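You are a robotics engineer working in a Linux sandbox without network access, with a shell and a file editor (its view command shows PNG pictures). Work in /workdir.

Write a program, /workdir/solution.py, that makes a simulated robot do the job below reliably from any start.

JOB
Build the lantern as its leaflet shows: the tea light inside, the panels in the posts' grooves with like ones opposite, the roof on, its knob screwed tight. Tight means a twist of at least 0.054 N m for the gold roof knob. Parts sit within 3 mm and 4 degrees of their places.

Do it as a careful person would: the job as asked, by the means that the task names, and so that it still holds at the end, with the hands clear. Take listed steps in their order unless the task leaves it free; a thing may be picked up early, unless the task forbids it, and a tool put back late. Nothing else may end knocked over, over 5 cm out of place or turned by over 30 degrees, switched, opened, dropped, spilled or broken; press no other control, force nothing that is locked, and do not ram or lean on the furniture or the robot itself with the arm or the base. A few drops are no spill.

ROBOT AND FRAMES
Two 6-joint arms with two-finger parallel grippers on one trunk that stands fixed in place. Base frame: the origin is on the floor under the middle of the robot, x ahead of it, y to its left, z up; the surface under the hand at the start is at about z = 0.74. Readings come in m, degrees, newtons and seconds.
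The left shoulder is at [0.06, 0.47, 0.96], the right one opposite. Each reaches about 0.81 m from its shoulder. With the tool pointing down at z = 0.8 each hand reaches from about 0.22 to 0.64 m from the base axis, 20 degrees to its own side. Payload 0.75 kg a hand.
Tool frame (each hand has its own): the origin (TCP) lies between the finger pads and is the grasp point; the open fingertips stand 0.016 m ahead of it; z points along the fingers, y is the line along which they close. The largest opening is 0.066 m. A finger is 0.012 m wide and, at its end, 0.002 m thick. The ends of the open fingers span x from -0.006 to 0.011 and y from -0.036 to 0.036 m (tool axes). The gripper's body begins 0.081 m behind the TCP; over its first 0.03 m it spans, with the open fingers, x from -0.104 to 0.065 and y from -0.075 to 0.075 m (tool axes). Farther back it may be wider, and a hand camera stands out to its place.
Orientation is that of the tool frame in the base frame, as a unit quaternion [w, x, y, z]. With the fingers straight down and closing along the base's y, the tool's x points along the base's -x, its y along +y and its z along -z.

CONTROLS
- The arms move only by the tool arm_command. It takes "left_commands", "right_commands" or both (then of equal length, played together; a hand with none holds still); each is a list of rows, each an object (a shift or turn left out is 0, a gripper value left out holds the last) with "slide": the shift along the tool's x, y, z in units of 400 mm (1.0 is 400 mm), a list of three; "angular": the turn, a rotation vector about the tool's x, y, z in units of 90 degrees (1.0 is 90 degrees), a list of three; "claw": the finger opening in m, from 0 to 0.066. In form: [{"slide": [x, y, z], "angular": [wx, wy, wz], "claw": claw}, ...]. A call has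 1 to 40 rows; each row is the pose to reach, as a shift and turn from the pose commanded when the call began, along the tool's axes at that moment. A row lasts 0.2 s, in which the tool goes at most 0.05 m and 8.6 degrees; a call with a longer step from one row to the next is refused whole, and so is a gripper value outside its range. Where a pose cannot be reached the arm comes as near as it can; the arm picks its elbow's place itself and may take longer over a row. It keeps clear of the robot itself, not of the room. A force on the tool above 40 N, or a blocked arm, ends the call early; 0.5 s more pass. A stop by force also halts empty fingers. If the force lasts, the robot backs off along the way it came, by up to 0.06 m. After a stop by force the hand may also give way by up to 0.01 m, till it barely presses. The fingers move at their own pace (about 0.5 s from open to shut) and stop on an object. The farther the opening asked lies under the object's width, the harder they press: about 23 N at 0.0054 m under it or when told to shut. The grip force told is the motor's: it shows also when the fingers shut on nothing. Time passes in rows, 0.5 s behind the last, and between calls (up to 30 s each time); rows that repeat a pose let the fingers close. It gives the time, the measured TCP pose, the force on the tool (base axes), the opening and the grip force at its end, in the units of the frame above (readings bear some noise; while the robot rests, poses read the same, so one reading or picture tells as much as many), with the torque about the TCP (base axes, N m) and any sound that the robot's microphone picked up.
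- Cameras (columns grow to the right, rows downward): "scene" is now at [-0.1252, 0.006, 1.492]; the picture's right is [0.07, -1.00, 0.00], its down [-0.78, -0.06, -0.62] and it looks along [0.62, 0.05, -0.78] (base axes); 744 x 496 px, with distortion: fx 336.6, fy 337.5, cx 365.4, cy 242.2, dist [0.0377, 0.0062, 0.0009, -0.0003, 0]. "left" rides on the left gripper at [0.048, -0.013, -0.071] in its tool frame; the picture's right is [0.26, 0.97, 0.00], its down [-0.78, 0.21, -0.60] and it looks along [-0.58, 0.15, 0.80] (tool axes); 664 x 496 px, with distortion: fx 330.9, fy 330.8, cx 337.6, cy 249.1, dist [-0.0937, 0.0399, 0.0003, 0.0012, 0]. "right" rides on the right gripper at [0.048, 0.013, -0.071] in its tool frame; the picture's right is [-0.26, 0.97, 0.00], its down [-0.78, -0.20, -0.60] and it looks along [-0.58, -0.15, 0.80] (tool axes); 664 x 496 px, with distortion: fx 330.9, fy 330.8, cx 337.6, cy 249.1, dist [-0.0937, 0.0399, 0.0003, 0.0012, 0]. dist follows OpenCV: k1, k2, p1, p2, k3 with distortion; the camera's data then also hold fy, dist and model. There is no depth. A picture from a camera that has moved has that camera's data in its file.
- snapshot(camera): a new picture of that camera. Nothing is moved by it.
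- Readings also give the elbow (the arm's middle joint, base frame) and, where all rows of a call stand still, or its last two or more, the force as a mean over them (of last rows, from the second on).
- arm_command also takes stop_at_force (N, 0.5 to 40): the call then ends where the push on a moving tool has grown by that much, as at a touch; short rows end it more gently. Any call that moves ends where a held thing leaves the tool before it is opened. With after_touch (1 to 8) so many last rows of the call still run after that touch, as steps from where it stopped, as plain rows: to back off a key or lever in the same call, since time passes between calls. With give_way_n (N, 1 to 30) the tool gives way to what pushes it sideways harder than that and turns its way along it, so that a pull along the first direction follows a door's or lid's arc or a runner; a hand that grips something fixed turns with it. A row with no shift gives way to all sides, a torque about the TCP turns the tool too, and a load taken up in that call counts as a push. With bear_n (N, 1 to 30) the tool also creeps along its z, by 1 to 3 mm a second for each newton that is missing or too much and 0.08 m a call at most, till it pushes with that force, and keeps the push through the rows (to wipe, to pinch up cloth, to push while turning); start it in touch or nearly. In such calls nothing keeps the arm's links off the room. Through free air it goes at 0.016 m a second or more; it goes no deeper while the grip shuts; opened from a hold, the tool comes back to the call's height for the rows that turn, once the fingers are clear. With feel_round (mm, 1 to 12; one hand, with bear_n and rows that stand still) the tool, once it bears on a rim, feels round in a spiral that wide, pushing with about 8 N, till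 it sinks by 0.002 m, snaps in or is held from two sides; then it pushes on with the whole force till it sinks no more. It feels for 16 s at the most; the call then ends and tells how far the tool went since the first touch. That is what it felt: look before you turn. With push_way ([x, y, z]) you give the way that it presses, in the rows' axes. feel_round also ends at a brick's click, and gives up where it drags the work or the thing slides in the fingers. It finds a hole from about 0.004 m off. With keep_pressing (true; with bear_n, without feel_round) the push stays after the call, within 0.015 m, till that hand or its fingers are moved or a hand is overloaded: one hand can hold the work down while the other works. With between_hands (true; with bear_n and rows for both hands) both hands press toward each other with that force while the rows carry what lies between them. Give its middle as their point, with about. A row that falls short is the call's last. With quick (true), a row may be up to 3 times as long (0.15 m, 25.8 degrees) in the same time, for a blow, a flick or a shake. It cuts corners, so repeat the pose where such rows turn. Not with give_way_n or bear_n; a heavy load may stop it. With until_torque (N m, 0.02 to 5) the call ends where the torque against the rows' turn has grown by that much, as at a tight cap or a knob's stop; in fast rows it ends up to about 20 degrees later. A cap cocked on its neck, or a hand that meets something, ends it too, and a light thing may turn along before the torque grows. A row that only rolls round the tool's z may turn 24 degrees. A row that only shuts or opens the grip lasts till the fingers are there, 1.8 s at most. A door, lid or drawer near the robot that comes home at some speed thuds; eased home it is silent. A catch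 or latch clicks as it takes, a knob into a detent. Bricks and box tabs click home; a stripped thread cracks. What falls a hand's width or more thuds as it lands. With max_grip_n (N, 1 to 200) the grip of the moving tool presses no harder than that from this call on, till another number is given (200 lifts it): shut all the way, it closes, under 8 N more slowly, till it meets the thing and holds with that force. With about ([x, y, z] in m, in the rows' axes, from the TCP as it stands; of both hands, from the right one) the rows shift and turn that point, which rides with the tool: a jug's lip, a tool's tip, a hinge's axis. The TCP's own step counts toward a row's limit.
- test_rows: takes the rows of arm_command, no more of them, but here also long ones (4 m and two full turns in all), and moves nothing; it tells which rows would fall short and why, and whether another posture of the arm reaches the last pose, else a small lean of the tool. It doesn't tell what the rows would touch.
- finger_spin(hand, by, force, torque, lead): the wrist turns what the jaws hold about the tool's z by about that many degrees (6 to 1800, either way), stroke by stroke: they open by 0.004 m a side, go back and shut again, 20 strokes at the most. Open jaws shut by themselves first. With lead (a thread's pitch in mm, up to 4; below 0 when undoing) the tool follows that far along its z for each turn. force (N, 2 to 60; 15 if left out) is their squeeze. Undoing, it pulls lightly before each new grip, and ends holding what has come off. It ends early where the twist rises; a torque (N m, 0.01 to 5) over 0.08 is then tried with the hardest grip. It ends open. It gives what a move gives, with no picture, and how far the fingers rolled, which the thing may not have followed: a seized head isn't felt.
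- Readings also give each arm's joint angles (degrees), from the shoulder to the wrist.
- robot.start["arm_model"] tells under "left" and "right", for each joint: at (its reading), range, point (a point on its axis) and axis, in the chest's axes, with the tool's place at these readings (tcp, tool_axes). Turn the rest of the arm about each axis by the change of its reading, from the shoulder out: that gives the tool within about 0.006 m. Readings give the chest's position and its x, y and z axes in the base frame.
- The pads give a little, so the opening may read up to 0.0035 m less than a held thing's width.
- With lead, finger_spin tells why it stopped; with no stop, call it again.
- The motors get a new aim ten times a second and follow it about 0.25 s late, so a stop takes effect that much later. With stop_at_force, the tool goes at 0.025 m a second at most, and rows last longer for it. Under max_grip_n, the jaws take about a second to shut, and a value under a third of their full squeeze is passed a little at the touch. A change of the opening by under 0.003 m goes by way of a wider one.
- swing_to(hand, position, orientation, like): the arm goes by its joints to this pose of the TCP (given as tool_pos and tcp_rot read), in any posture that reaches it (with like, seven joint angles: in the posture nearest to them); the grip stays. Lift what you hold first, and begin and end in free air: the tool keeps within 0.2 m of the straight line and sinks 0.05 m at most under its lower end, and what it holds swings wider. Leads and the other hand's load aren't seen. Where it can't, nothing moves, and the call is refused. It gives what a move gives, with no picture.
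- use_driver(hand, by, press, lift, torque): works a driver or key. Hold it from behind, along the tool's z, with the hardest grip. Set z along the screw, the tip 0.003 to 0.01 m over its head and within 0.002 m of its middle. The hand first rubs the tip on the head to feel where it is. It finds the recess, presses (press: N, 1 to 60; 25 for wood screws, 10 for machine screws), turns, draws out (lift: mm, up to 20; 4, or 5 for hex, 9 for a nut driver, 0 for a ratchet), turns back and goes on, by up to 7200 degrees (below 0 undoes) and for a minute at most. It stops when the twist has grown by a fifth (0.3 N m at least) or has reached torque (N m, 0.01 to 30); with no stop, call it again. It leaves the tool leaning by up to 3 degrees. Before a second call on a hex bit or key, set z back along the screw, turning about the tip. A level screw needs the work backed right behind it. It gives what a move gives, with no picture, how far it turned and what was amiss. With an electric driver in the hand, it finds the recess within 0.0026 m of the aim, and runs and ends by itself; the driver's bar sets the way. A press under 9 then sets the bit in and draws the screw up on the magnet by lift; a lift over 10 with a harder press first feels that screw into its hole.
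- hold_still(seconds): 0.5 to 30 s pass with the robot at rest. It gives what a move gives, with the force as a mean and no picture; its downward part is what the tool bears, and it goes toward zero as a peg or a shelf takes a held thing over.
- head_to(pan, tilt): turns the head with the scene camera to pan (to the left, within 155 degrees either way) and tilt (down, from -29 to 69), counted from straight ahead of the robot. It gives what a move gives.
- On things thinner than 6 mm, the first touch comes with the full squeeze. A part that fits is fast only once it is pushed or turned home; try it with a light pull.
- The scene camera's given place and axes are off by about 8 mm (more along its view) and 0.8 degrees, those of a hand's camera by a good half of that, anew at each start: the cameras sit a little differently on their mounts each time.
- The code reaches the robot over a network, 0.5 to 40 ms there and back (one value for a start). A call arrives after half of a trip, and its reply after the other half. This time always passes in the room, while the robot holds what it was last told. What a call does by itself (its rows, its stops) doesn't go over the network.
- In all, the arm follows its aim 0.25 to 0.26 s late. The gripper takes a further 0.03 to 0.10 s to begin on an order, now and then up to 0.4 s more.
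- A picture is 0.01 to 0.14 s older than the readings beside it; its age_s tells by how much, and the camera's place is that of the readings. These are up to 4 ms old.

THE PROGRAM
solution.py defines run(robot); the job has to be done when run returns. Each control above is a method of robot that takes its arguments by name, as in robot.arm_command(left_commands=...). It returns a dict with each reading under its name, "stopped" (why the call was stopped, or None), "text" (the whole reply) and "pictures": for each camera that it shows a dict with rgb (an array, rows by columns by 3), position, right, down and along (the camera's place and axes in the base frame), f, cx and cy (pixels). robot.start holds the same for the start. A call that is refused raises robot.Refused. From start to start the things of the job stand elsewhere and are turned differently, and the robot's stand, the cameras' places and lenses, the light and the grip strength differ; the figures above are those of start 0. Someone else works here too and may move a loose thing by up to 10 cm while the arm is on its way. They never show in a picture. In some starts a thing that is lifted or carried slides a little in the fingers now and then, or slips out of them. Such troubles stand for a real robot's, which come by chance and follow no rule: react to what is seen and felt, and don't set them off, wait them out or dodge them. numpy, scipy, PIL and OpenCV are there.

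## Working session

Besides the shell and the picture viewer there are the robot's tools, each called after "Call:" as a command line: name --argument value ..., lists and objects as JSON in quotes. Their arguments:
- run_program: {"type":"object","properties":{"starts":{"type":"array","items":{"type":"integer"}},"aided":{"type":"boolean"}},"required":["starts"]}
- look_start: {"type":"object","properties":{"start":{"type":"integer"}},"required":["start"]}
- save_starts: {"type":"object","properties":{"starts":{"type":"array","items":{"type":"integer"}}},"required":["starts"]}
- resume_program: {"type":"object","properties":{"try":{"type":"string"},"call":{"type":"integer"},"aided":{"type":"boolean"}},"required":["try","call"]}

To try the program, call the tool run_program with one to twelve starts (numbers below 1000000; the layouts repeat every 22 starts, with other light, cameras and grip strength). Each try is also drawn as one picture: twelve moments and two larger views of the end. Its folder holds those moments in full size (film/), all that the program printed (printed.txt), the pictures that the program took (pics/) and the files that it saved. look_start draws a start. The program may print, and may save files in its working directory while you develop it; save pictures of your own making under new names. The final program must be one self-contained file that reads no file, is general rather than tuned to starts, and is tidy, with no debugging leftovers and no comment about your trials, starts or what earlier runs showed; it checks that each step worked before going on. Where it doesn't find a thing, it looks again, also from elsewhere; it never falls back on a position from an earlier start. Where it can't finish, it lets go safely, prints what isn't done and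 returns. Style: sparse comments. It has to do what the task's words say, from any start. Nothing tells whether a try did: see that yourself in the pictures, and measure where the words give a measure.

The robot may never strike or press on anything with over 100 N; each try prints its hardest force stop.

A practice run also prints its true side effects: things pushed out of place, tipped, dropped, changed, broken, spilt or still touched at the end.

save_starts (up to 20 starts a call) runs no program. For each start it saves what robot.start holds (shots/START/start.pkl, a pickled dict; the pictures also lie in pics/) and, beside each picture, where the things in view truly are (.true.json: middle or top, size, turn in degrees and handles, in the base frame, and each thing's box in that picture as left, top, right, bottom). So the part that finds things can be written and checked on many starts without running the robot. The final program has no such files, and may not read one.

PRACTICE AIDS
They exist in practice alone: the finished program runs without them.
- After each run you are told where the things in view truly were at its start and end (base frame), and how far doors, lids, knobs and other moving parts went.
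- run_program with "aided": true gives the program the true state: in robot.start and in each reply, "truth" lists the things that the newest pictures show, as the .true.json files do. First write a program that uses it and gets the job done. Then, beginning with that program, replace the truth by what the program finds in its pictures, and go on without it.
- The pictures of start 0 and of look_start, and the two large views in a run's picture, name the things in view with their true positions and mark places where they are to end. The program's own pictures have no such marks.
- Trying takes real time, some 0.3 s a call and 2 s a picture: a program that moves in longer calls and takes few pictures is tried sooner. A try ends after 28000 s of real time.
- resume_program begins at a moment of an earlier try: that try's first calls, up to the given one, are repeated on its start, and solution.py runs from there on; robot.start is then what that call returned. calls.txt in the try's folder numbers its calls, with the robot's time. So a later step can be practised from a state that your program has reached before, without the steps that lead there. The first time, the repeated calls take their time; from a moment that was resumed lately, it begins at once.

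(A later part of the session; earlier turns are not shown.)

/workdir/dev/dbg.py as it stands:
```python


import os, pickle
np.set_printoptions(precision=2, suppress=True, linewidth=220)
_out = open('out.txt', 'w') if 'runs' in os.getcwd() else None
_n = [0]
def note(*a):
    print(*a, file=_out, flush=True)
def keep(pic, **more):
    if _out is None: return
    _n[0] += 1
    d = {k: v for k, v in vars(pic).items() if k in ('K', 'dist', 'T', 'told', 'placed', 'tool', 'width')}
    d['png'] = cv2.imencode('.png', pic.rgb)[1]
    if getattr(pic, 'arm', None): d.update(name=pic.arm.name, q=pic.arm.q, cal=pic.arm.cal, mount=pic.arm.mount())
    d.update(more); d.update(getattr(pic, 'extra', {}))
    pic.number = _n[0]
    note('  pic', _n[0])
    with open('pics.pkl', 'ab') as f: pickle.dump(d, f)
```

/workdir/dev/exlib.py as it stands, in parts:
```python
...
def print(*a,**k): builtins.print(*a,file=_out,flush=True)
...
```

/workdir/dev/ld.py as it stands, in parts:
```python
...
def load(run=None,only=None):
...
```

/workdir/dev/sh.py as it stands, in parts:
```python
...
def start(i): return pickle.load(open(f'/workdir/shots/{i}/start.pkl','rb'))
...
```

```bash
cd /workdir/dev; cat ex.py e9.py ld.py sh.py; ls ../runs
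```

```text
U6 = np.array([57.3] * 3 + [1e3] * 3)
class Ex:
    def __init__(s, robot, arms=('left', 'right')):
        s.robot = robot; s.rig = rig = Rig(robot); s.L, s.R = rig.left, rig.right
        s.b = b = np.array([t for t in robot.start['truth'] if t['name'] == 'blue project board'][0]['centre']); b[2] = 0.752
        s.truth = robot.start['truth']
        for a in rig.arms: a.told_stand = pose(-b)
        for a, o in ((s.L, s.R), (s.R, s.L)):
            if a.name not in arms: continue
            s.park(o); g = -a.sign
            for p, yaw, lean in (([-0.07, g * 0.06, 0.2], -g * 30, 0), ([-0.05, g * 0.15, 0.2], -g * 90, 0), ([-0.0, g * 0.15, 0.2], -g * 170, -10), ([-0.05, g * 0.15, 0.2], g * 30, -20), ([0.0, g * 0.12, 0.2], g * 100, -35)):
                s.sw(a, p, hand_axes(yaw, lean)); rig.look(a)
    def where(s, name, k=0):
        t = [t for t in s.truth if name in t['name']][k]; return np.array(t['centre']) - s.b, t['yaw']
    def tell(s, cam, *names):
        r = s.robot.snapshot(camera=cam)
        for t in r['truth']:
            if any(n in t['name'] for n in names): note('   truth', t['name'], (np.array(t['centre']) - s.b) * 1e3, t['yaw'], t['tilt'], (np.array(t['foot_top_z']) - 0.752) * 1e3)
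    def park(s, a): s.rig.swing(a, a.solve(pose([0.3 - s.b[0], -a.sign * 0.42 - s.b[1], 0.26], hand_axes(0)))[0])
    def sw(s, a, p, R):
        q, room = a.solve(pose(p, R)); note('swing', q, room); s.rig.swing(a, q)
    def gl(s, a, p, R, fix=1, **k):
        T = pose(p, R); s.rig.glide(a, T, **k); note('glide', np.array(p) * 1e3, gap(T, a.tool()) * U6, 'F', a.force, s.snd())
        for _ in range(fix):
            s.rig.glide(a, T); note('   fix', gap(T, a.tool()) * U6)
    def snd(s): return [l for l in s.rig.reply['text'].split('\n') if any(w in l.lower() for w in ('sound', 'click', 'thud', 'heard', 'stop', 'left the', 'slip'))]
    def push(s, a, T0, d, n, **k):
        """command the straight way from T0 by d, whatever the tool does"""
        path, room = a.solve(np.array([shifted(T0, np.array(d) * (i + 1) / n) for i in range(n)]))
        aims = path - a.sag(path) + (a.aim - a.solve(T0)[0] + a.sag(a.solve(T0)[0]))
        s.rig.send(a, aims, **k); T = shifted(T0, d); note('push', T[:3, 3] * 1e3, 'at', a.tool()[:3, 3] * 1e3, 'rot', gap(T, a.tool())[:3] * 57.3, 'F', a.force, 'w', a.width, s.snd()); return T


def run(robot):
    e = Ex(robot); rig, L, Rr = e.rig, e.L, e.R
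    # A: small steps
    e.sw(Rr, [-0.06, -0.07, 0.2], hand_axes(0, 10))
    rng = np.random.default_rng(1); log = []; a = Rr
    way = np.ones(6)
    for k in range(60):
        way = np.where(rng.random(6) < 0.35, -way, way)
        aim = a.q - a.sag(a.q) + way * (a.band(a.q) + rng.uniform(-0.1, 0.3, 6))
        q0 = a.q
        rig.send(a, [aim]); q1 = a.q
        rig.send(a, [aim]); log.append((q0, aim, q1, a.q, a.sag(a.q), a.band(a.q), a.force, a.torque))
    pickle.dump(log, open('fr.pkl', 'wb'))
    e.park(Rr)
    # B: knob
    a = L; P, _ = e.where('knob'); P[2] = 0.026; R = hand_axes(0); P[0] += 0.002
    e.sw(a, P + [0, 0, 0.16], R); rig.grip(a, 0.045)
    e.gl(a, P + [0, 0, 0.05], R, fix=0); p = rig.look(a)
    f = Fit(KNOB, pose([P[0], P[1], 0]), play(shift=(3, 3, 0)), [p]); note('knob', f.T[:3, 3] * 1e3, f.support)
    P[:2] = f.T[:2, 3] + [0.002, 0]
    e.gl(a, P, R, step=0.006); rig.grip(a, 0); H = inv(a.tool()) @ f.T
    e.gl(a, P + [0, 0, 0.1], R, fix=0)
    Q, yaw = e.where('roof'); Q[2] = 0
    e.gl(a, Q + [0, 0, 0.12], R, fix=0, step=0.03); p = rig.look(a)
    f = Fit(KNOB, a.tool() @ H, play((3, 3, 0), (1.5, 1.5, 1), (0, 0, 0.017)), [p]); H = inv(a.tool()) @ f.T; note('held', H, f.support)
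    r = Fit(ROOF, upright(Q, yaw), play((0, 0, 2), (2, 2, 0)), [p], [(KNOB, f.T)]); note('roof', r.T[:3, 3] * 1e3, r.support)
    def at(z): return shifted(pose(r.T[:3, 3], f.T[:3, :3] if 0 else about(2, yaw_of(f.T))), [0, 0, z]) @ inv(H)
    def foot(): return (a.tool() @ H)[:3, 3] * 1e3 - r.T[:3, 3] * 1e3
    rig.glide(a, at(0.066), 0.008); rig.look(a)
    for k in range(6):
        rig.glide(a, at(0.062)); note('foot', foot())
        if np.linalg.norm(foot()[:2]) < 0.5: break
    for k in range(3):
        rig.follow(a, [a.q + [0, 0.3, 0, 0, 0, 0], a.q + [0, 0.6, 0, 0, 0, 0]]) if k == 0 else rig.send(a, [a.aim + [0, 0.4, 0, 0, 0, 0]] * 2)
        note('dip', foot(), a.force, e.snd())
    rig.look(a); e.tell('left', 'knob', 'roof')
    for k, (by, kw) in enumerate([(180, {}), (720, {}), (1800, {}), (1800, {})]):
        rep = rig.take(robot.finger_spin(hand='left', by=by, lead=1.0, force=15, **kw))
        note([l for l in rep['text'].split('\n') if not l.startswith(('right', 'chest', 'head', 'left_'))], rep['stopped'], foot(), a.q, a.force)
        rig.look(a); e.tell('left', 'knob', 'roof')
    T = shifted(a.tool(), [0, 0, 0.03]); rig.swing(a, a.solve(T)[0]); rig.look(a)
    e.gl(a, T[:3, 3] + [0, 0, 0.1], T[:3, :3], fix=0)
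    e.park(L)
    # C: squeeze and slide the board
    def both(targets, n, claw=None):
        cmd = {}
        for a, T in zip((L, Rr), targets):
            T0 = a.goal; d = gap(T0, T); a.goal = T
            path = a.solve(np.array([nudged(T0, d * k / n) for k in range(1, n + 1)]))[0]
            q = a.q; a.q = a.solve(T0)[0]; aims = a.aims_for(path); a.q = q
            cmd[a.name + '_commands'] = a.rows(aims, claw); a.aim = aims[-1]
        rig.take(robot.arm_command(**cmd))
        note('both', *[x for a in (L, Rr) for x in (a.goal[:3, 3] * 1e3, a.tool()[:3, 3] * 1e3, a.force)], e.snd())
    for a in (L, Rr):
        g = -a.sign; R = hand_axes(0, 0, -g * 30); tip = np.array([-0.02, g * 0.375, -0.008]); T = pose(tip - R @ [0.002, 0, 0.016], R)
        note(R[:, 2])
        e.sw(a, T[:3, 3] + [0, 0, 0.15], R); rig.grip(a, 0)
        e.gl(a, T[:3, 3] + [0, 0, 0.03], R, fix=0); rig.look(a); e.gl(a, T[:3, 3], R); a.goal = T
    for k in range(3):
        both([shifted(a.goal, [0, a.sign * 0.012, 0]) for a in (L, Rr)], 4); e.tell('scene', 'board')
    rig.look(L); rig.look(Rr)
    for k in range(4):
        both([shifted(a.goal, [-0.025, -0.02, 0]) for a in (L, Rr)], 6); e.tell('scene', 'board')
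    for k in range(4):
        both([shifted(a.goal, [0.025, 0.02, 0]) for a in (L, Rr)], 6); e.tell('scene', 'board')
    both([shifted(a.goal, [0, -a.sign * 0.036, 0]) for a in (L, Rr)], 6)
    both([shifted(a.goal, [0, 0, 0.15]) for a in (L, Rr)], 8)
import sys,glob,os
_src=''.join(open('/workdir/dev/'+f).read() for f in sorted(os.listdir('/workdir/dev')) if f[0]=='p' and f[1].isdigit() and f.endswith('.py'))+open('/workdir/dev/dbg.py').read()
open('/tmp/all_%d.py'%os.getpid(),'w').write(_src)
exec(compile(_src,'/tmp/all_%d.py'%os.getpid(),'exec'))
def rundir(run=None):
    if run is None: return sorted(glob.glob('/workdir/runs/*/'),key=os.path.getmtime)[-1]
    return sorted(glob.glob(f'/workdir/runs/{run}*/'))[-1]
def load(run=None,only=None):
    out={}; n=0
    with open(rundir(run)+'pics.pkl','rb') as f:
        while True:
            try: d=pickle.load(f)
            except EOFError: break
            n+=1
            if only and n not in only: continue
            K=d['K']; p=Picture(dict(rgb=cv2.imdecode(d.pop('png'),1),f=K[0,0],fy=K[1,1],cx=K[0,2],cy=K[1,2],dist=d['dist'],right=[1,0,0],down=[0,1,0],along=[0,0,1],position=[0,0,0]))
            vars(p).update(d); p.number=n; out[n]=p
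    return out
def sheet(ims,cols=3,sc=1,out='/tmp/m.png',rot=False,labels=None):
    o=[]
    for i,im in enumerate(ims):
        lab=labels[i] if labels else str(getattr(im,'number',''))
        im=getattr(im,'rgb',im)
        if rot: im=im[::-1,::-1]
        im=cv2.resize(im,None,fx=sc,fy=sc,interpolation=cv2.INTER_CUBIC if sc>1 else cv2.INTER_AREA)
        cv2.putText(im,lab,(4,14),0,0.5,(255,255,0),1); o.append(im)
    H=max(i.shape[0] for i in o);W=max(i.shape[1] for i in o)
    o=[np.pad(i,((0,H-i.shape[0]),(0,W-i.shape[1]),(0,0))) for i in o]
    while len(o)%cols: o.append(np.zeros_like(o[0]))
    cv2.imwrite(out,np.vstack([np.hstack(o[i:i+cols]) for i in range(0,len(o),cols)])[...,::-1])
def ortho(p,T,u0,u1,v0,v1,res,gamma=1):
    """view of the plane z=0 of frame T; u right, v up"""
    U,V=np.meshgrid(np.arange(u0,u1,res)+res/2,np.arange(v1,v0,-res)-res/2)
    uv=p.project(moved(T,np.stack([U,V,0*U],-1))).astype(np.float32)
    im=cv2.remap(p.rgb,uv[...,0],uv[...,1],cv2.INTER_CUBIC)
    return (255*(im/255.)**gamma).astype(np.uint8)
def ticks(im,u0,u1,v0,v1,res,st):
    im=im.copy()
    for u in np.arange(math.ceil(u0/st)*st,u1,st):
        x=int(round((u-u0)/res)); im[::4,x:x+1]=(0,255,255); cv2.putText(im,'%g'%round(u*1e3,1),(x+1,im.shape[0]-3),0,0.35,(255,255,0),1)
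    for v in np.arange(math.ceil(v0/st)*st,v1,st):
        y=int(round((v1-v)/res)); im[y:y+1,::4]=(0,255,255); cv2.putText(im,'%g'%round(v*1e3,1),(1,y-1),0,0.35,(255,255,0),1)
    return im
U6=np.array([57.3]*3+[1e3]*3)
def overlay(shape,T,p,sc=4,others=(),pad=25,size=None):
    e=Edges(shape,T,p,others)
    if not len(e.uv): return np.zeros((50,50,3),np.uint8)
    e.search(4)
    lo=np.maximum(e.uv.min(0)-pad,0).astype(int); hi=np.minimum(e.uv.max(0)+pad,p.rgb.shape[1::-1]).astype(int)
    if size: sc=size/max(hi-lo)
    im=cv2.resize((255*(p.rgb[lo[1]:hi[1],lo[0]:hi[0]]/255.)**0.75).astype(np.uint8),None,fx=sc,fy=sc,interpolation=cv2.INTER_CUBIC)
    m=np.minimum(1,2*(e.strengths*np.exp(-0.5*e.offsets**2)).max(1))
    for uv,k,w,o in zip(e.uv,m,e.weight,e.open):
        c=(0,0,255) if not o or w==0 else (int(255*(1-k)),int(255*k),0)
        cv2.circle(im,tuple((((uv-lo+0.5)*sc-0.5)*16).round().astype(int).tolist()),16,c,-1,cv2.LINE_AA,4)
    return im[::-1,::-1].copy()
def show(T): return np.r_[T[:3,3]*1e3,yaw_of(T),tilt_of(T)]
if __name__=='__main__':
    n=list(map(int,sys.argv[4:])); P=load(None if sys.argv[1]=='-' else sys.argv[1],n)
    sheet([P[i] for i in n],int(sys.argv[2]),float(sys.argv[3]),rot=True)
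exec(open('ld.py').read().split("if __name__")[0])
import json
def start(i): return pickle.load(open(f'/workdir/shots/{i}/start.pkl','rb'))
def truths(i):
    o=[]
    for f in sorted(glob.glob(f'/workdir/shots/{i}/pics/*.true.json')):
        d=json.load(open(f)); d=d if isinstance(d,list) else d['things']
        for t in d:
            if not any(t['name']==u['name'] and t['centre']==u['centre'] for u in o): o.append(t)
    return o
def board(i):
    for t in truths(i):
        if t['name']=='white snowflake panel':
            pass
    ps=[t['centre'] for t in truths(i) if 'post' in t['name'] and t['yaw']==90]
    return np.array([ps[0][0]+0.09,ps[0][1]+0.245,0.752])
003_start10
004_start0
005_start19
006_start1
006_start3
007_start19
008_start19
009_start19
010_start19
011_start19
012_start19
013_start0
```

View /workdir/start0/pics/000_scene.png

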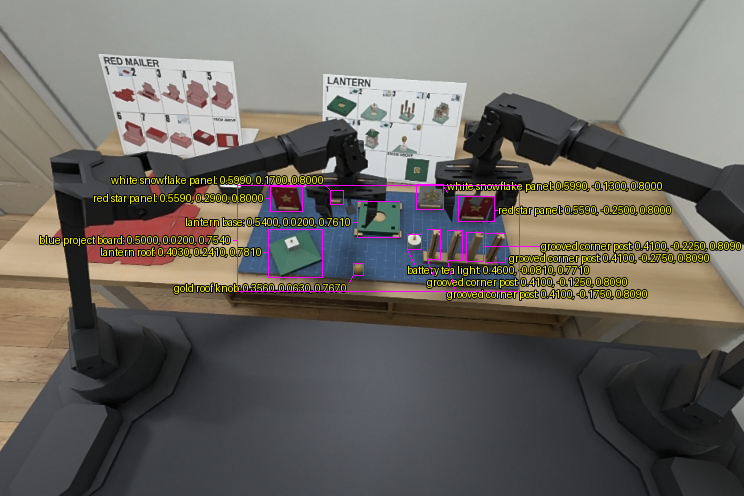

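```bash
cd /workdir/dev; cat > /tmp/fr.py <<'E'
import pickle,numpy as np
np.set_printoptions(precision=2,suppress=True,linewidth=220)
L=pickle.load(open('/workdir/runs/013_start0/fr.pkl','rb'))
q0,aim,q1,q2,sag,band,F,Tq=map(np.array,zip(*L))
for j in (0,1,2,4):
    print('joint',j)
    for k in range(0,24):
        print('%6.2f'%(aim[k,j]+sag[k,j]-q0[k,j]),'%6.2f'%(q1[k,j]-q0[k,j]),'%6.2f'%(q2[k,j]-q1[k,j]),'res %6.2f'%(aim[k,j]+sag[k,j]-q2[k,j]),end=' | ' if k%3<2 else '\n')
E
python3 /tmp/fr.py; head -c 2500 /workdir/runs/013_start0/calls.txt; ls /workdir/runs/013_start0; python3 -c "
import pickle
s=pickle.load(open('/workdir/shots/0/start.pkl','rb'))
print(s['text'][:3000]); print(s['arm_model'])"
```

```text
joint 0
  0.42   0.30   0.02 res   0.10 |  -0.17   0.02  -0.01 res  -0.19 |  -0.30  -0.25  -0.02 res  -0.03
  0.33   0.26   0.03 res   0.04 |  -0.17   0.01   0.00 res  -0.18 |   0.18   0.06   0.01 res   0.10
  0.42   0.37   0.01 res   0.04 |   0.37   0.08  -0.00 res   0.29 |  -0.44  -0.33  -0.01 res  -0.10
 -0.37  -0.25  -0.01 res  -0.11 |  -0.13  -0.08   0.00 res  -0.06 |  -0.37  -0.19  -0.07 res  -0.11
 -0.48  -0.45  -0.01 res  -0.02 |   0.34   0.09   0.00 res   0.25 |  -0.24  -0.23   0.02 res  -0.03
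 -0.49  -0.45   0.00 res  -0.05 |  -0.14  -0.00  -0.06 res  -0.08 |  -0.12  -0.01  -0.04 res  -0.08
  0.15  -0.01   0.01 res   0.15 |  -0.47  -0.24   0.00 res  -0.23 |   0.21   0.09  -0.02 res   0.14
  0.18   0.07   0.02 res   0.09 |   0.14   0.08  -0.03 res   0.09 |   0.34   0.15   0.00 res   0.19
joint 1
  1.36   0.08   0.09 res   1.19 |   1.30   0.38   0.02 res   0.90 |   1.24   0.09   0.19 res   0.96
  1.30   0.21   0.02 res   1.07 |   1.22   0.03   0.01 res   1.18 |  -1.45  -0.06  -0.08 res  -1.30
 -1.55  -0.28  -0.02 res  -1.25 |   1.26  -0.07   0.03 res   1.29 |   1.44   0.25   0.01 res   1.19
 -1.24  -0.01  -0.01 res  -1.22 |  -1.27  -0.06  -0.05 res  -1.17 |  -1.39  -0.01  -0.04 res  -1.34
 -1.36  -0.46  -0.03 res  -0.87 |  -1.47  -0.17   0.01 res  -1.30 |  -1.39  -0.03  -0.15 res  -1.20
 -1.30  -0.19  -0.07 res  -1.03 |  -1.27  -0.02  -0.03 res  -1.23 |  -1.58  -0.53  -0.08 res  -0.97
  1.39   0.14   0.10 res   1.15 |  -1.50  -0.15  -0.06 res  -1.30 |  -1.22  -0.03  -0.01 res  -1.18
 -1.35  -0.03  -0.06 res  -1.26 |   1.34   0.12   0.19 res   1.04 |   1.43   0.16   0.02 res   1.25
joint 2
 -0.57  -0.14  -0.17 res  -0.26 |   0.65  -0.02   0.02 res   0.65 |   0.60  -0.03   0.03 res   0.60
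  0.69   0.01   0.01 res   0.66 |   0.69   0.06   0.03 res   0.60 |   0.67   0.15   0.02 res   0.50
  0.61   0.07   0.03 res   0.52 |   0.51   0.53  -0.03 res   0.01 |   0.67   0.28   0.01 res   0.38
 -0.50  -0.22  -0.08 res  -0.20 |  -0.46  -0.17   0.00 res  -0.29 |  -0.38  -0.24  -0.04 res  -0.10
  0.47   0.51   0.07 res  -0.11 |  -0.56  -0.51  -0.11 res   0.06 |  -0.36  -0.28   0.02 res  -0.09
  0.69   0.71   0.06 res  -0.09 |  -0.57  -0.27  -0.04 res  -0.27 |  -0.57  -0.09  -0.02 res  -0.46
 -0.41  -0.12  -0.09 res  -0.20 |   0.62   0.09   0.03 res   0.50 |  -0.65  -0.92  -0.12 res   0.39
  0.54  -0.05   0.08 res   0.50 |  -0.49  -0.05  -0.33 res  -0.11 |   0.36  -0.04   0.01 res   0.39
joint 4
 -0.48  -0.49   0.05 res  -0.04 |   0.37   0.66  -0.00 res  -0.29 |  -0.43  -0.20   0.02 res  -0.24
 -0.38  -0.01  -0.01 res  -0.37 |   0.53   0.52   0.03 res  -0.02 |   0.24   0.23   0.02 res  -0.01
  0.49   0.35   0.02 res   0.11 |   0.28   0.07   0.06 res   0.15 |   0.40   0.26   0.12 res   0.03
 -0.45  -0.08  -0.01 res  -0.35 |  -0.30  -0.01  -0.06 res  -0.24 |  -0.26   0.07  -0.00 res  -0.33
 -0.23  -0.35  -0.02 res   0.14 |  -0.34   0.08   0.09 res  -0.51 |  -0.57   0.02  -0.39 res  -0.20
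  0.50   0.02   0.17 res   0.30 |   0.50   0.48   0.01 res   0.01 |   0.39   0.11  -0.02 res   0.30
 -0.29  -0.07   0.03 res  -0.25 |  -0.56  -0.18   0.01 res  -0.39 |   0.42   0.79   0.07 res  -0.44
 -0.31  -0.10  -0.03 res  -0.17 |  -0.35  -0.54   0.23 res  -0.04 |  -0.49  -0.30   0.02 res  -0.21
1 3.2 s swing_to
2 4.4 s swing_to
3 4.4 s snapshot
4 8.1 s swing_to
5 8.1 s snapshot
6 10.9 s swing_to
7 10.9 s snapshot
8 14.4 s swing_to
9 14.4 s snapshot
10 16.2 s swing_to
11 16.2 s snapshot
12 18.6 s swing_to
13 21.1 s swing_to
14 21.1 s snapshot
15 23.5 s swing_to
16 23.5 s snapshot
17 25.7 s swing_to
18 25.7 s snapshot
19 29.1 s swing_to
20 29.1 s snapshot
21 30.8 s swing_to
22 30.8 s snapshot
23 33.1 s swing_to
24 34.0 s arm_command
25 34.7 s arm_command
26 35.5 s arm_command
27 36.2 s arm_command
28 36.9 s arm_command
29 37.6 s arm_command
30 38.4 s arm_command
31 39.1 s arm_command
32 39.8 s arm_command
33 40.5 s arm_command
34 41.2 s arm_command
35 41.9 s arm_command
36 42.6 s arm_command
37 43.3 s arm_command
38 44.1 s arm_command
39 44.8 s arm_command
40 45.5 s arm_command
41 46.2 s arm_command
42 46.9 s arm_command
43 47.6 s arm_command
44 48.4 s arm_command
45 49.1 s arm_command
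46 49.8 s arm_command
47 50.5 s arm_command
48 51.2 s arm_command
49 51.9 s arm_command
50 52.6 s arm_command
51 53.4 s arm_command
52 54.1 s arm_command
53 54.8 s arm_command
54 55.6 s arm_command
55 56.3 s arm_command
56 57.0 s arm_command
57 57.8 s arm_command
58 58.5 s arm_command
59 59.2 s arm_command
60 59.9 s arm_command
61 60.6 s arm_command
62 61.3 s arm_command
63 62.1 s arm_command
64 62.8 s arm_command
65 63.5 s arm_command
66 64.2 s arm_command
67 64.9 s arm_command
68 65.8 s arm_command
69 66.6 s arm_command
70 67.3 s arm_command
71 68.0 s arm_command
72 68.7 s arm_command
73 69.4 s arm_command
74 70.1 s arm_command
75 70.8 s arm_command
76 71.6 s arm_command
77 72.3 s arm_command
78 73.0 s arm_command
79 73.7 s arm_command
80 74.4 s arm_command
81 75.2 s arm_command
82 75.9 s arm_command
83 76.6 s arm_command
84 77.3 s arm_command
85 78.0 s arm_command
86 78.7 s arm_command
87 79.5 s arm_command
88 80.2 s arm_command
89 80.9 s arm_command
90 81.6 s arm_command
91 82.3 s arm_command
92 83.0 s arm_command
93 83.8 s arm_command
94 84.5 s arm_command
95 85.2 s arm_command
96 85.9 s arm_command
97 86.6 s arm_command
98 87.3 s arm_command
99 88.1 s arm_command
100 88.9 s arm_command
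101 89.6 s arm_command
102 90.3 s arm_command
103 91.0 s arm_command
104 91.7 s arm_command
105 92.5 s arm_command
106 93.2 s arm_command
107 93.9 s arm_command
108 94.8 s arm_command
109 95.5 s arm_command
110 96.2 s arm_command
111 97.0 s arm_command
112 97.7 s arm_command
113 98.4 s arm_command
114 99.2 s arm_command
115 99.9 s arm_command
116 100.6 s arm_command
117 101.3 s acalls.txt
film
film.png
fr.pkl
out.txt
pics
pics.pkl
printed.txt
solution.py
time_s: 0.0
left_tool_pos: [0.3455, 0.0773, 0.9658]
left_tcp_rot: [-0.004, 0.0, 1.0, 0.006]
left_ft_force: [0.2, -0.7, -1.1]
left_ft_torque: [0.03, -0.01, -0.01]
left_gripper_width: 0.0661
left_grip_force: 0.0
left_joint angles: [54.0, 27.3, 0.0, 69.2, 0.0, 84.4, 53.9]
left_elbow: [0.1718, 0.3149, 1.2003]
right_tool_pos: [0.3189, -0.1537, 1.03]
right_tcp_rot: [-0.003, -0.001, 1.0, -0.004]
right_ft_force: [-0.4, -0.3, 0.7]
right_ft_torque: [-0.04, 0.01, 0.0]
right_gripper_width: 0.0659
right_grip_force: 0.0
right_joint angles: [50.7, 10.2, 0.0, 82.7, 0.0, 87.8, 50.5]
right_elbow: [0.1322, -0.3838, 1.247]
chest position: [-0.0, 0.0, 0.96]
chest axes: [[1.0, 0.0, 0.0], [0.0, 1.0, 0.0], [0.0, 0.0, 1.0]]
head pan, tilt: [4.2, 51.5]
{'left': {'at': [54.01, 27.27, 0.0, 69.22, 0.0, 84.36, 53.92], 'range': [[-175.0, 175.0], [-104.0, 70.0], [0.0, 0.0], [2.0, 178.0], [-175.0, 175.0], [-105.0, 126.0], [-175.0, 175.0]], 'point': [[0.06, 0.47, -0.048], [0.06, 0.47, 0.0], [0.06, 0.47, 0.0], [0.1719, 0.316, 0.2394], [0.2886, 0.1552, 0.2168], [0.347, 0.0748, 0.2055], [0.3461, 0.076, 0.1007]], 'axis': [[0.0, 0.0, -1.0], [0.8091, 0.5876, 0.0], [0.0, 0.0, 0.0], [0.8091, 0.5876, 0.0], [-0.5838, 0.804, 0.1131], [0.8091, 0.5876, 0.0], [0.0087, -0.012, 0.9999]], 'slides': [False, False, False, False, False, False, False], 'tcp': [0.3454, 0.0772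, 0.0057], 'tool_axes': [[-1.0, 0.0007, 0.0079], [0.0008, 0.9999, 0.012], [-0.0079, 0.012, -0.9999]]}, 'right': {'at': [50.69, 10.17, 0.0, 82.71, 0.04, 87.84, 50.52], 'range': [[-175.0, 175.0], [-104.0, 70.0], [0.0, 0.0], [2.0, 178.0], [-175.0, 175.0], [-105.0, 126.0], [-175.0, 175.0]], 'point': [[0.06, -0.47, -0.0481], [0.06, -0.47, 0.0], [0.06, -0.47, 0.0], [0.1307, -0.3837, 0.2848], [0.2572, -0.2291, 0.2747], [0.3205, -0.1518, 0.2697], [0.3196, -0.1528, 0.165]], 'axis': [[0.0, 0.0, 1.0], [-0.7738, 0.6335, 0.0], [0.0, 0.0, 0.0], [-0.7738, 0.6335, 0.0], [0.6327, 0.7728, -0.0502], [-0.7737, 0.6335, 0.0007], [-0.0085, -0.0092, -0.9999]], 'slides': [False, False, False, False, False, False, False], 'tcp': [0.3189, -0.1537, 0.07], 'tool_axes': [[-1.0, -0.0021, 0.0077], [-0.0022, 1.0, -0.0092], [-0.0077, -0.0092, -0.9999]]}}
```

```bash
cd /workdir/dev; cat > /tmp/fr.py <<'E'
import pickle,numpy as np
np.set_printoptions(precision=2,suppress=True,linewidth=220)
L=pickle.load(open('/workdir/runs/013_start0/fr.pkl','rb'))
q0,aim,q1,q2,sag,band,F,Tq=map(np.array,zip(*L))
lead=aim+sag-q0; res=aim+sag-q2; da=np.diff(aim,axis=0,prepend=aim[:1]); mv=q2-q0
print(q0[0],q0[-1])
for j in range(6):
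    X=np.c_[da,np.sign(lead[:,j]),lead[:,j],np.ones(60)][1:]
    c,*_=np.linalg.lstsq(X,mv[1:,j],rcond=None); print(j,c,'rms',(mv[1:,j]-X@c).std(),mv[:,j].std())
print(np.corrcoef(mv.T))
for k in range(60): print(k,lead[k,[1,2,4]],da[k,[1,2,4]],mv[k,[1,2,4]],(q2-q1)[k,[1,2,4]],F[k],Tq[k])
E
python3 /tmp/fr.py
```

```text
[50.59 38.93 50.51 -6.82 81.57 50.49] [48.33 42.38 42.2  -2.82 95.31 46.91]
0 [-0.03 -0.01  0.02  0.05  0.02 -0.01 -0.1   0.96 -0.04] rms 0.0558171473655272 0.19447379525687983
1 [-0.   -0.04 -0.07  0.05 -0.01  0.06 -0.63  0.63  0.04] rms 0.14647358632507557 0.2747156780123827
2 [-0.05  0.06  0.49 -0.07  0.12  0.   -0.44  0.92 -0.14] rms 0.23145216390951792 0.430001305476162
3 [-0.02  0.03 -0.02  0.11 -0.04 -0.01  0.    0.62  0.04] rms 0.10171786662861067 0.28815802872889246
4 [ 0.13 -0.05 -0.05  0.16  0.1   0.06 -0.04  0.78  0.17] rms 0.22135896438718358 0.40459265949417283
5 [ 0.08 -0.01  0.03 -0.01  0.06  0.04 -0.28  1.17 -0.07] rms 0.10443720673295263 0.30733047496567684
[[ 1.    0.02 -0.15  0.18  0.04  0.03]
 [ 0.02  1.   -0.22  0.15  0.01  0.04]
 [-0.15 -0.22  1.   -0.01 -0.18  0.04]
 [ 0.18  0.15 -0.01  1.    0.24  0.11]
 [ 0.04  0.01 -0.18  0.24  1.    0.27]
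 [ 0.03  0.04  0.04  0.11  0.27  1.  ]]
0 [ 1.36 -0.57 -0.48] [0. 0. 0.] [ 0.16 -0.31 -0.44] [ 0.09 -0.17  0.05] [-8.1 -9.6 -2.2] [ 0.03 -0.04  0.03]
1 [1.3  0.65 0.37] [0.1  0.91 0.42] [ 0.4  -0.01  0.66] [ 0.02  0.02 -0.  ] [1.9 0.7 2. ] [-0.14  0.13  0.03]
2 [ 1.24  0.6  -0.43] [ 0.34 -0.06 -0.14] [ 0.28  0.   -0.19] [0.19 0.03 0.02] [-3.  -3.6  0. ] [ 0.13 -0.07  0.02]
3 [ 1.3   0.69 -0.38] [ 0.34  0.09 -0.14] [ 0.23  0.02 -0.02] [ 0.02  0.01 -0.01] [ 0.1 -0.6  2. ] [-0.06 -0.01 -0.01]
4 [1.22 0.69 0.53] [0.16 0.03 0.9 ] [0.04 0.09 0.55] [0.01 0.03 0.03] [1.7 3.1 2.3] [ 0.05 -0.12  0.01]
5 [-1.45  0.67  0.24] [-2.63  0.07  0.26] [-0.15  0.17  0.25] [-0.08  0.02  0.02] [ 9.  10.7  1.3] [ 0.03 -0.08  0.01]
6 [-1.55  0.61  0.49] [-0.24  0.11  0.5 ] [-0.3   0.1   0.38] [-0.02  0.03  0.02] [ 8.9 10.2  1.8] [ 0.14 -0.03 -0.02]
7 [1.26 0.51 0.28] [ 2.51 -0.01  0.18] [-0.04  0.5   0.13] [ 0.03 -0.03  0.06] [-2.9 -5.  -0.4] [ 0.05 -0.14  0.05]
8 [1.44 0.67 0.4 ] [0.15 0.67 0.24] [0.26 0.29 0.37] [0.01 0.01 0.12] [-1.7 -1.4  1.7] [ 0.13 -0.06  0.02]
9 [-1.24 -0.5  -0.45] [-2.43 -0.88 -0.47] [-0.02 -0.3  -0.09] [-0.01 -0.08 -0.01] [ 0.4  1.1 -2.6] [-0.09  0.07  0.  ]
10 [-1.27 -0.46 -0.3 ] [-0.05 -0.27  0.05] [-0.1  -0.17 -0.07] [-0.05  0.   -0.06] [-0.3 -1.4 -3.8] [0.05 0.03 0.02]
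11 [-1.39 -0.38 -0.26] [-0.22 -0.09 -0.03] [-0.05 -0.28  0.07] [-0.04 -0.04 -0.  ] [-0.2 -0.6 -3.8] [ 0.12 -0.07  0.01]
12 [-1.36  0.47 -0.23] [-0.01  0.57  0.1 ] [-0.48  0.58 -0.37] [-0.03  0.07 -0.02] [ 9.4 11.4  1.2] [-0.13  0.13 -0.06]
13 [-1.47 -0.56 -0.34] [-0.59 -0.44 -0.48] [-0.17 -0.62  0.17] [ 0.01 -0.11  0.09] [-0.9 -0.7 -4.4] [ 0.12 -0.05 -0.02]
14 [-1.39 -0.36 -0.57] [-0.09 -0.42 -0.06] [-0.19 -0.27 -0.37] [-0.15  0.02 -0.39] [5.7 7.5 0. ] [-0.04  0.12 -0.06]
15 [-1.3   0.69  0.5 ] [-0.09  0.78  0.7 ] [-0.27  0.78  0.2 ] [-0.07  0.06  0.17] [6.2 7.8 0.5] [ 0.13 -0.07  0.07]
16 [-1.27 -0.57  0.5 ] [-0.24 -0.49  0.19] [-0.04 -0.3   0.49] [-0.03 -0.04  0.01] [ 0.7  1.  -3.4] [-0.01  0.   -0.02]
17 [-1.58 -0.57  0.39] [-0.34 -0.29  0.38] [-0.61 -0.11  0.09] [-0.08 -0.02 -0.02] [ 5.4  6.1 -0.2] [-0.15  0.06 -0.06]
18 [ 1.39 -0.41 -0.29] [ 2.36  0.05 -0.59] [ 0.24 -0.2  -0.04] [ 0.1  -0.09  0.03] [-8.6 -9.7 -3.6] [ 0.04 -0.11 -0.01]
19 [-1.5   0.62 -0.56] [-2.65  0.82 -0.31] [-0.2   0.12 -0.16] [-0.06  0.03  0.01] [7.7 9.4 0.6] [-0.09  0.   -0.02]
20 [-1.22 -0.65  0.42] [ 0.08 -1.15  0.81] [-0.04 -1.03  0.86] [-0.01 -0.12  0.07] [-1.9 -2.5 -3.4] [ 0.06 -0.13  0.03]
21 [-1.35  0.54 -0.31] [-0.17  0.15  0.13] [-0.09  0.04 -0.13] [-0.06  0.08 -0.03] [7.8 9.6 2. ] [-0.11  0.02 -0.04]
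22 [ 1.34 -0.49 -0.35] [ 2.6  -0.99 -0.18] [ 0.3  -0.37 -0.31] [ 0.19 -0.33  0.23] [-7.6 -9.8 -3.7] [ 0.06 -0.13  0.05]
23 [ 1.43  0.36 -0.49] [ 0.39  0.48 -0.46] [ 0.18 -0.03 -0.29] [0.02 0.01 0.02] [0.2 0.2 2.3] [-0.06  0.15 -0.04]
24 [ 1.57 -0.49  0.21] [ 0.31 -0.88  0.41] [ 0.62 -0.61  0.4 ] [ 0.01 -0.01 -0.01] [-1.8 -2.  -0.3] [-0.14  0.05 -0.05]
25 [ 1.38 -0.69  0.33] [ 0.42 -0.81  0.53] [ 0.58 -0.96  0.73] [ 0.23 -0.4   0.2 ] [ -8.5 -10.2  -2.8] [ 0.08 -0.11 -0.03]
26 [-1.21 -0.44  0.57] [-2.01 -0.71  0.97] [-0.02 -0.22  0.68] [-0.01 -0.07  0.05] [-1.5 -0.2 -4.4] [ 0.09 -0.14  0.02]
27 [ 1.42 -0.67 -0.29] [ 2.62 -0.46 -0.19] [-0.02 -0.03 -0.52] [-0.02  0.03  0.03] [-7.4 -8.7 -3. ] [ 0.11 -0.13  0.  ]
28 [-1.29 -0.55  0.37] [-2.73  0.09  0.15] [-0.07 -0.28  0.51] [-0.06 -0.08 -0.01] [ 1.1  3.  -2.3] [-0.07  0.01  0.03]
29 [-1.39  0.5   0.38] [-0.17  0.77  0.52] [-0.37  0.3   0.37] [-0.08  0.11 -0.01] [10.3 10.6  2.1] [ 0.05  0.03 -0.03]
30 [1.36 0.53 0.33] [2.38 0.33 0.32] [0.04 0.14 0.45] [0.01 0.01 0.01] [-0.8 -0.6  0.3] [ 0.09 -0.07  0.03]
31 [ 1.52  0.49 -0.5 ] [ 0.2   0.1  -0.39] [ 0.25  0.07 -0.34] [ 0.    0.   -0.14] [1.8 2.6 3. ] [-0.08  0.16 -0.03]
32 [1.45 0.5  0.34] [0.17 0.08 0.51] [0.39 0.01 0.51] [ 0.02  0.01 -0.01] [-1.6 -2.1  0.8] [ 0.09 -0.02  0.01]
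33 [ 1.3  -0.63  0.31] [ 0.24 -1.13  0.48] [ 0.21 -0.6   0.48] [ 0.01 -0.05  0.  ] [-8.5 -9.7 -3.5] [ 0.04 -0.09  0.  ]
34 [ 1.28 -0.75  0.53] [ 0.18 -0.72  0.7 ] [ 0.18 -0.58  0.52] [ 0.17 -0.38  0.23] [ -8.  -10.5  -3.9] [ 0.13 -0.07  0.03]
35 [ 1.36 -0.56 -0.29] [ 0.25 -0.39 -0.3 ] [ 0.63 -0.89 -0.17] [ 0.14  0.1  -0.59] [1.4 1.8 0.9] [-0.05  0.   -0.02]
36 [ 1.36 -0.4  -0.41] [ 0.62 -0.74 -0.29] [ 0.28 -0.33 -0.63] [-0.01  0.19 -0.36] [3.  4.  2.9] [-0.08  0.11  0.01]
37 [ 1.57 -0.41 -0.31] [ 0.49 -0.34 -0.53] [ 0.29 -0.22 -0.03] [-0.   -0.01 -0.03] [-9.7 -9.6 -3.3] [ 0.09 -0.04 -0.01]
38 [ 1.59  0.46 -0.57] [ 0.31  0.65 -0.29] [ 0.27  0.13 -0.24] [0.02 0.01 0.01] [0.8 0.3 2.6] [-0.05  0.02 -0.05]
39 [ 1.56  0.71 -0.33] [ 0.25  0.38 -0.01] [0.34 0.21 0.01] [0.03 0.03 0.03] [-1.9 -1.8  0. ] [ 0.1  -0.02  0.01]
40 [ 1.27 -0.47  0.32] [ 0.04 -0.97  0.66] [ 0.07 -0.23  0.37] [ 0.03 -0.11 -0.03] [-7.7 -9.1 -2.5] [ 0.04 -0.08  0.01]
41 [ 1.47 -0.52  0.25] [ 0.28 -0.27  0.3 ] [0.02 0.03 0.02] [ 0.01 -0.01 -0.01] [-4.3 -3.8 -0.6] [ 0.03 -0.06  0.01]
42 [-1.34  0.64  0.46] [-2.78  1.19  0.23] [-0.39  0.56  0.53] [-0.29  0.49 -0.17] [10.4 11.9  2. ] [-0.11  0.06 -0.07]
43 [-1.37  0.56  0.42] [-0.42  0.49  0.49] [-0.22  0.13  0.23] [-0.   -0.02  0.06] [10.2 10.6  1.7] [ 0.03 -0.11  0.02]
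44 [-1.58 -0.74  0.2 ] [-0.42 -1.17  0.01] [-0.17 -1.16  0.69] [ 0.01 -0.28  0.06] [ 0.6  0.9 -3.5] [ 0.   -0.03  0.  ]
45 [-1.4  -0.44  0.54] [ 0.01 -0.87  1.04] [-0.21 -0.48  0.68] [-0.   -0.35  0.18] [-1.2 -0.9 -3.7] [ 0.12 -0.07  0.03]
46 [-1.22  0.38  0.22] [-0.04  0.34  0.35] [-0.08 -0.09  0.49] [-0.04 -0.    0.15] [ 0.2  0.6 -2.6] [ 0.09 -0.1  -0.01]
47 [1.54 0.5  0.55] [2.69 0.04 0.82] [0.47 0.01 0.92] [ 0.27 -0.08  0.25] [-6.1 -6.3 -2.2] [ 0.09 -0.15  0.04]
48 [1.56 0.6  0.47] [0.48 0.11 0.84] [0.6  0.11 0.93] [ 0.16 -0.05  0.25] [-6.9 -7.7 -3.2] [ 0.11 -0.1   0.04]
49 [-1.33  0.62  0.32] [-2.29  0.14  0.78] [-0.01 -0.09  0.81] [-0.02 -0.02 -0.04] [5.1 5.3 0.2] [-0.13  0.03 -0.05]
50 [ 1.23  0.61 -0.41] [ 2.55 -0.11  0.09] [ 0.48 -0.2   0.33] [ 0.08 -0.11  0.1 ] [ -9.1 -10.8  -2.8] [ 0.1  -0.15  0.02]
51 [ 1.41  0.69 -0.18] [ 0.66 -0.11  0.55] [ 0.41 -0.06  0.11] [ 0.06 -0.01  0.04] [-5.  -5.  -1.1] [ 0.09 -0.12 -0.01]
52 [-1.44 -0.56 -0.41] [-2.44 -1.31 -0.12] [-0.07 -1.7   0.31] [-0.04  0.01 -0.23] [5.8 6.3 1.6] [-0.09  0.14  0.01]
53 [-1.32  0.58 -0.23] [ 0.05 -0.56  0.5 ] [-0.07  0.    0.02] [ 0.01 -0.07  0.04] [ 1.4  2.  -1.3] [ 0.11 -0.06  0.01]
54 [-1.52  0.44  0.46] [-0.28 -0.14  0.71] [-0.05 -0.35  1.03] [-0.01 -0.24  0.07] [-2.5 -3.2 -4.4] [ 0.09 -0.06  0.02]
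55 [-1.32  0.73  0.3 ] [ 0.16 -0.06  0.86] [-0.01 -0.    0.19] [-0.01  0.01  0.01] [ 9.8 11.7  1.8] [ 0.06 -0.12  0.01]
56 [-1.56  0.68  0.36] [-0.25 -0.05  0.25] [-0.15 -0.09  1.1 ] [-0.04  0.01 -0.03] [ 3.4  3.4 -0.5] [ 0.01 -0.05  0.04]
57 [1.5  0.63 0.24] [ 2.91 -0.14  0.98] [0.05 0.67 0.09] [ 0.03  0.18 -0.07] [2.2 1.4 2.1] [-0.02 -0.02 -0.06]
58 [-1.49 -0.36  0.2 ] [-2.94 -0.32  0.05] [-0.19 -0.17  0.43] [-0.09  0.   -0.  ] [ 1.2  0.  -2.9] [ 0.04 -0.06 -0.01]
59 [ 1.35 -0.42  0.53] [ 2.65 -0.22  0.77] [ 0.03 -0.08  0.35] [0.01 0.02 0.  ] [1.3 2.3 1.4] [-0.08  0.09  0.05]
```

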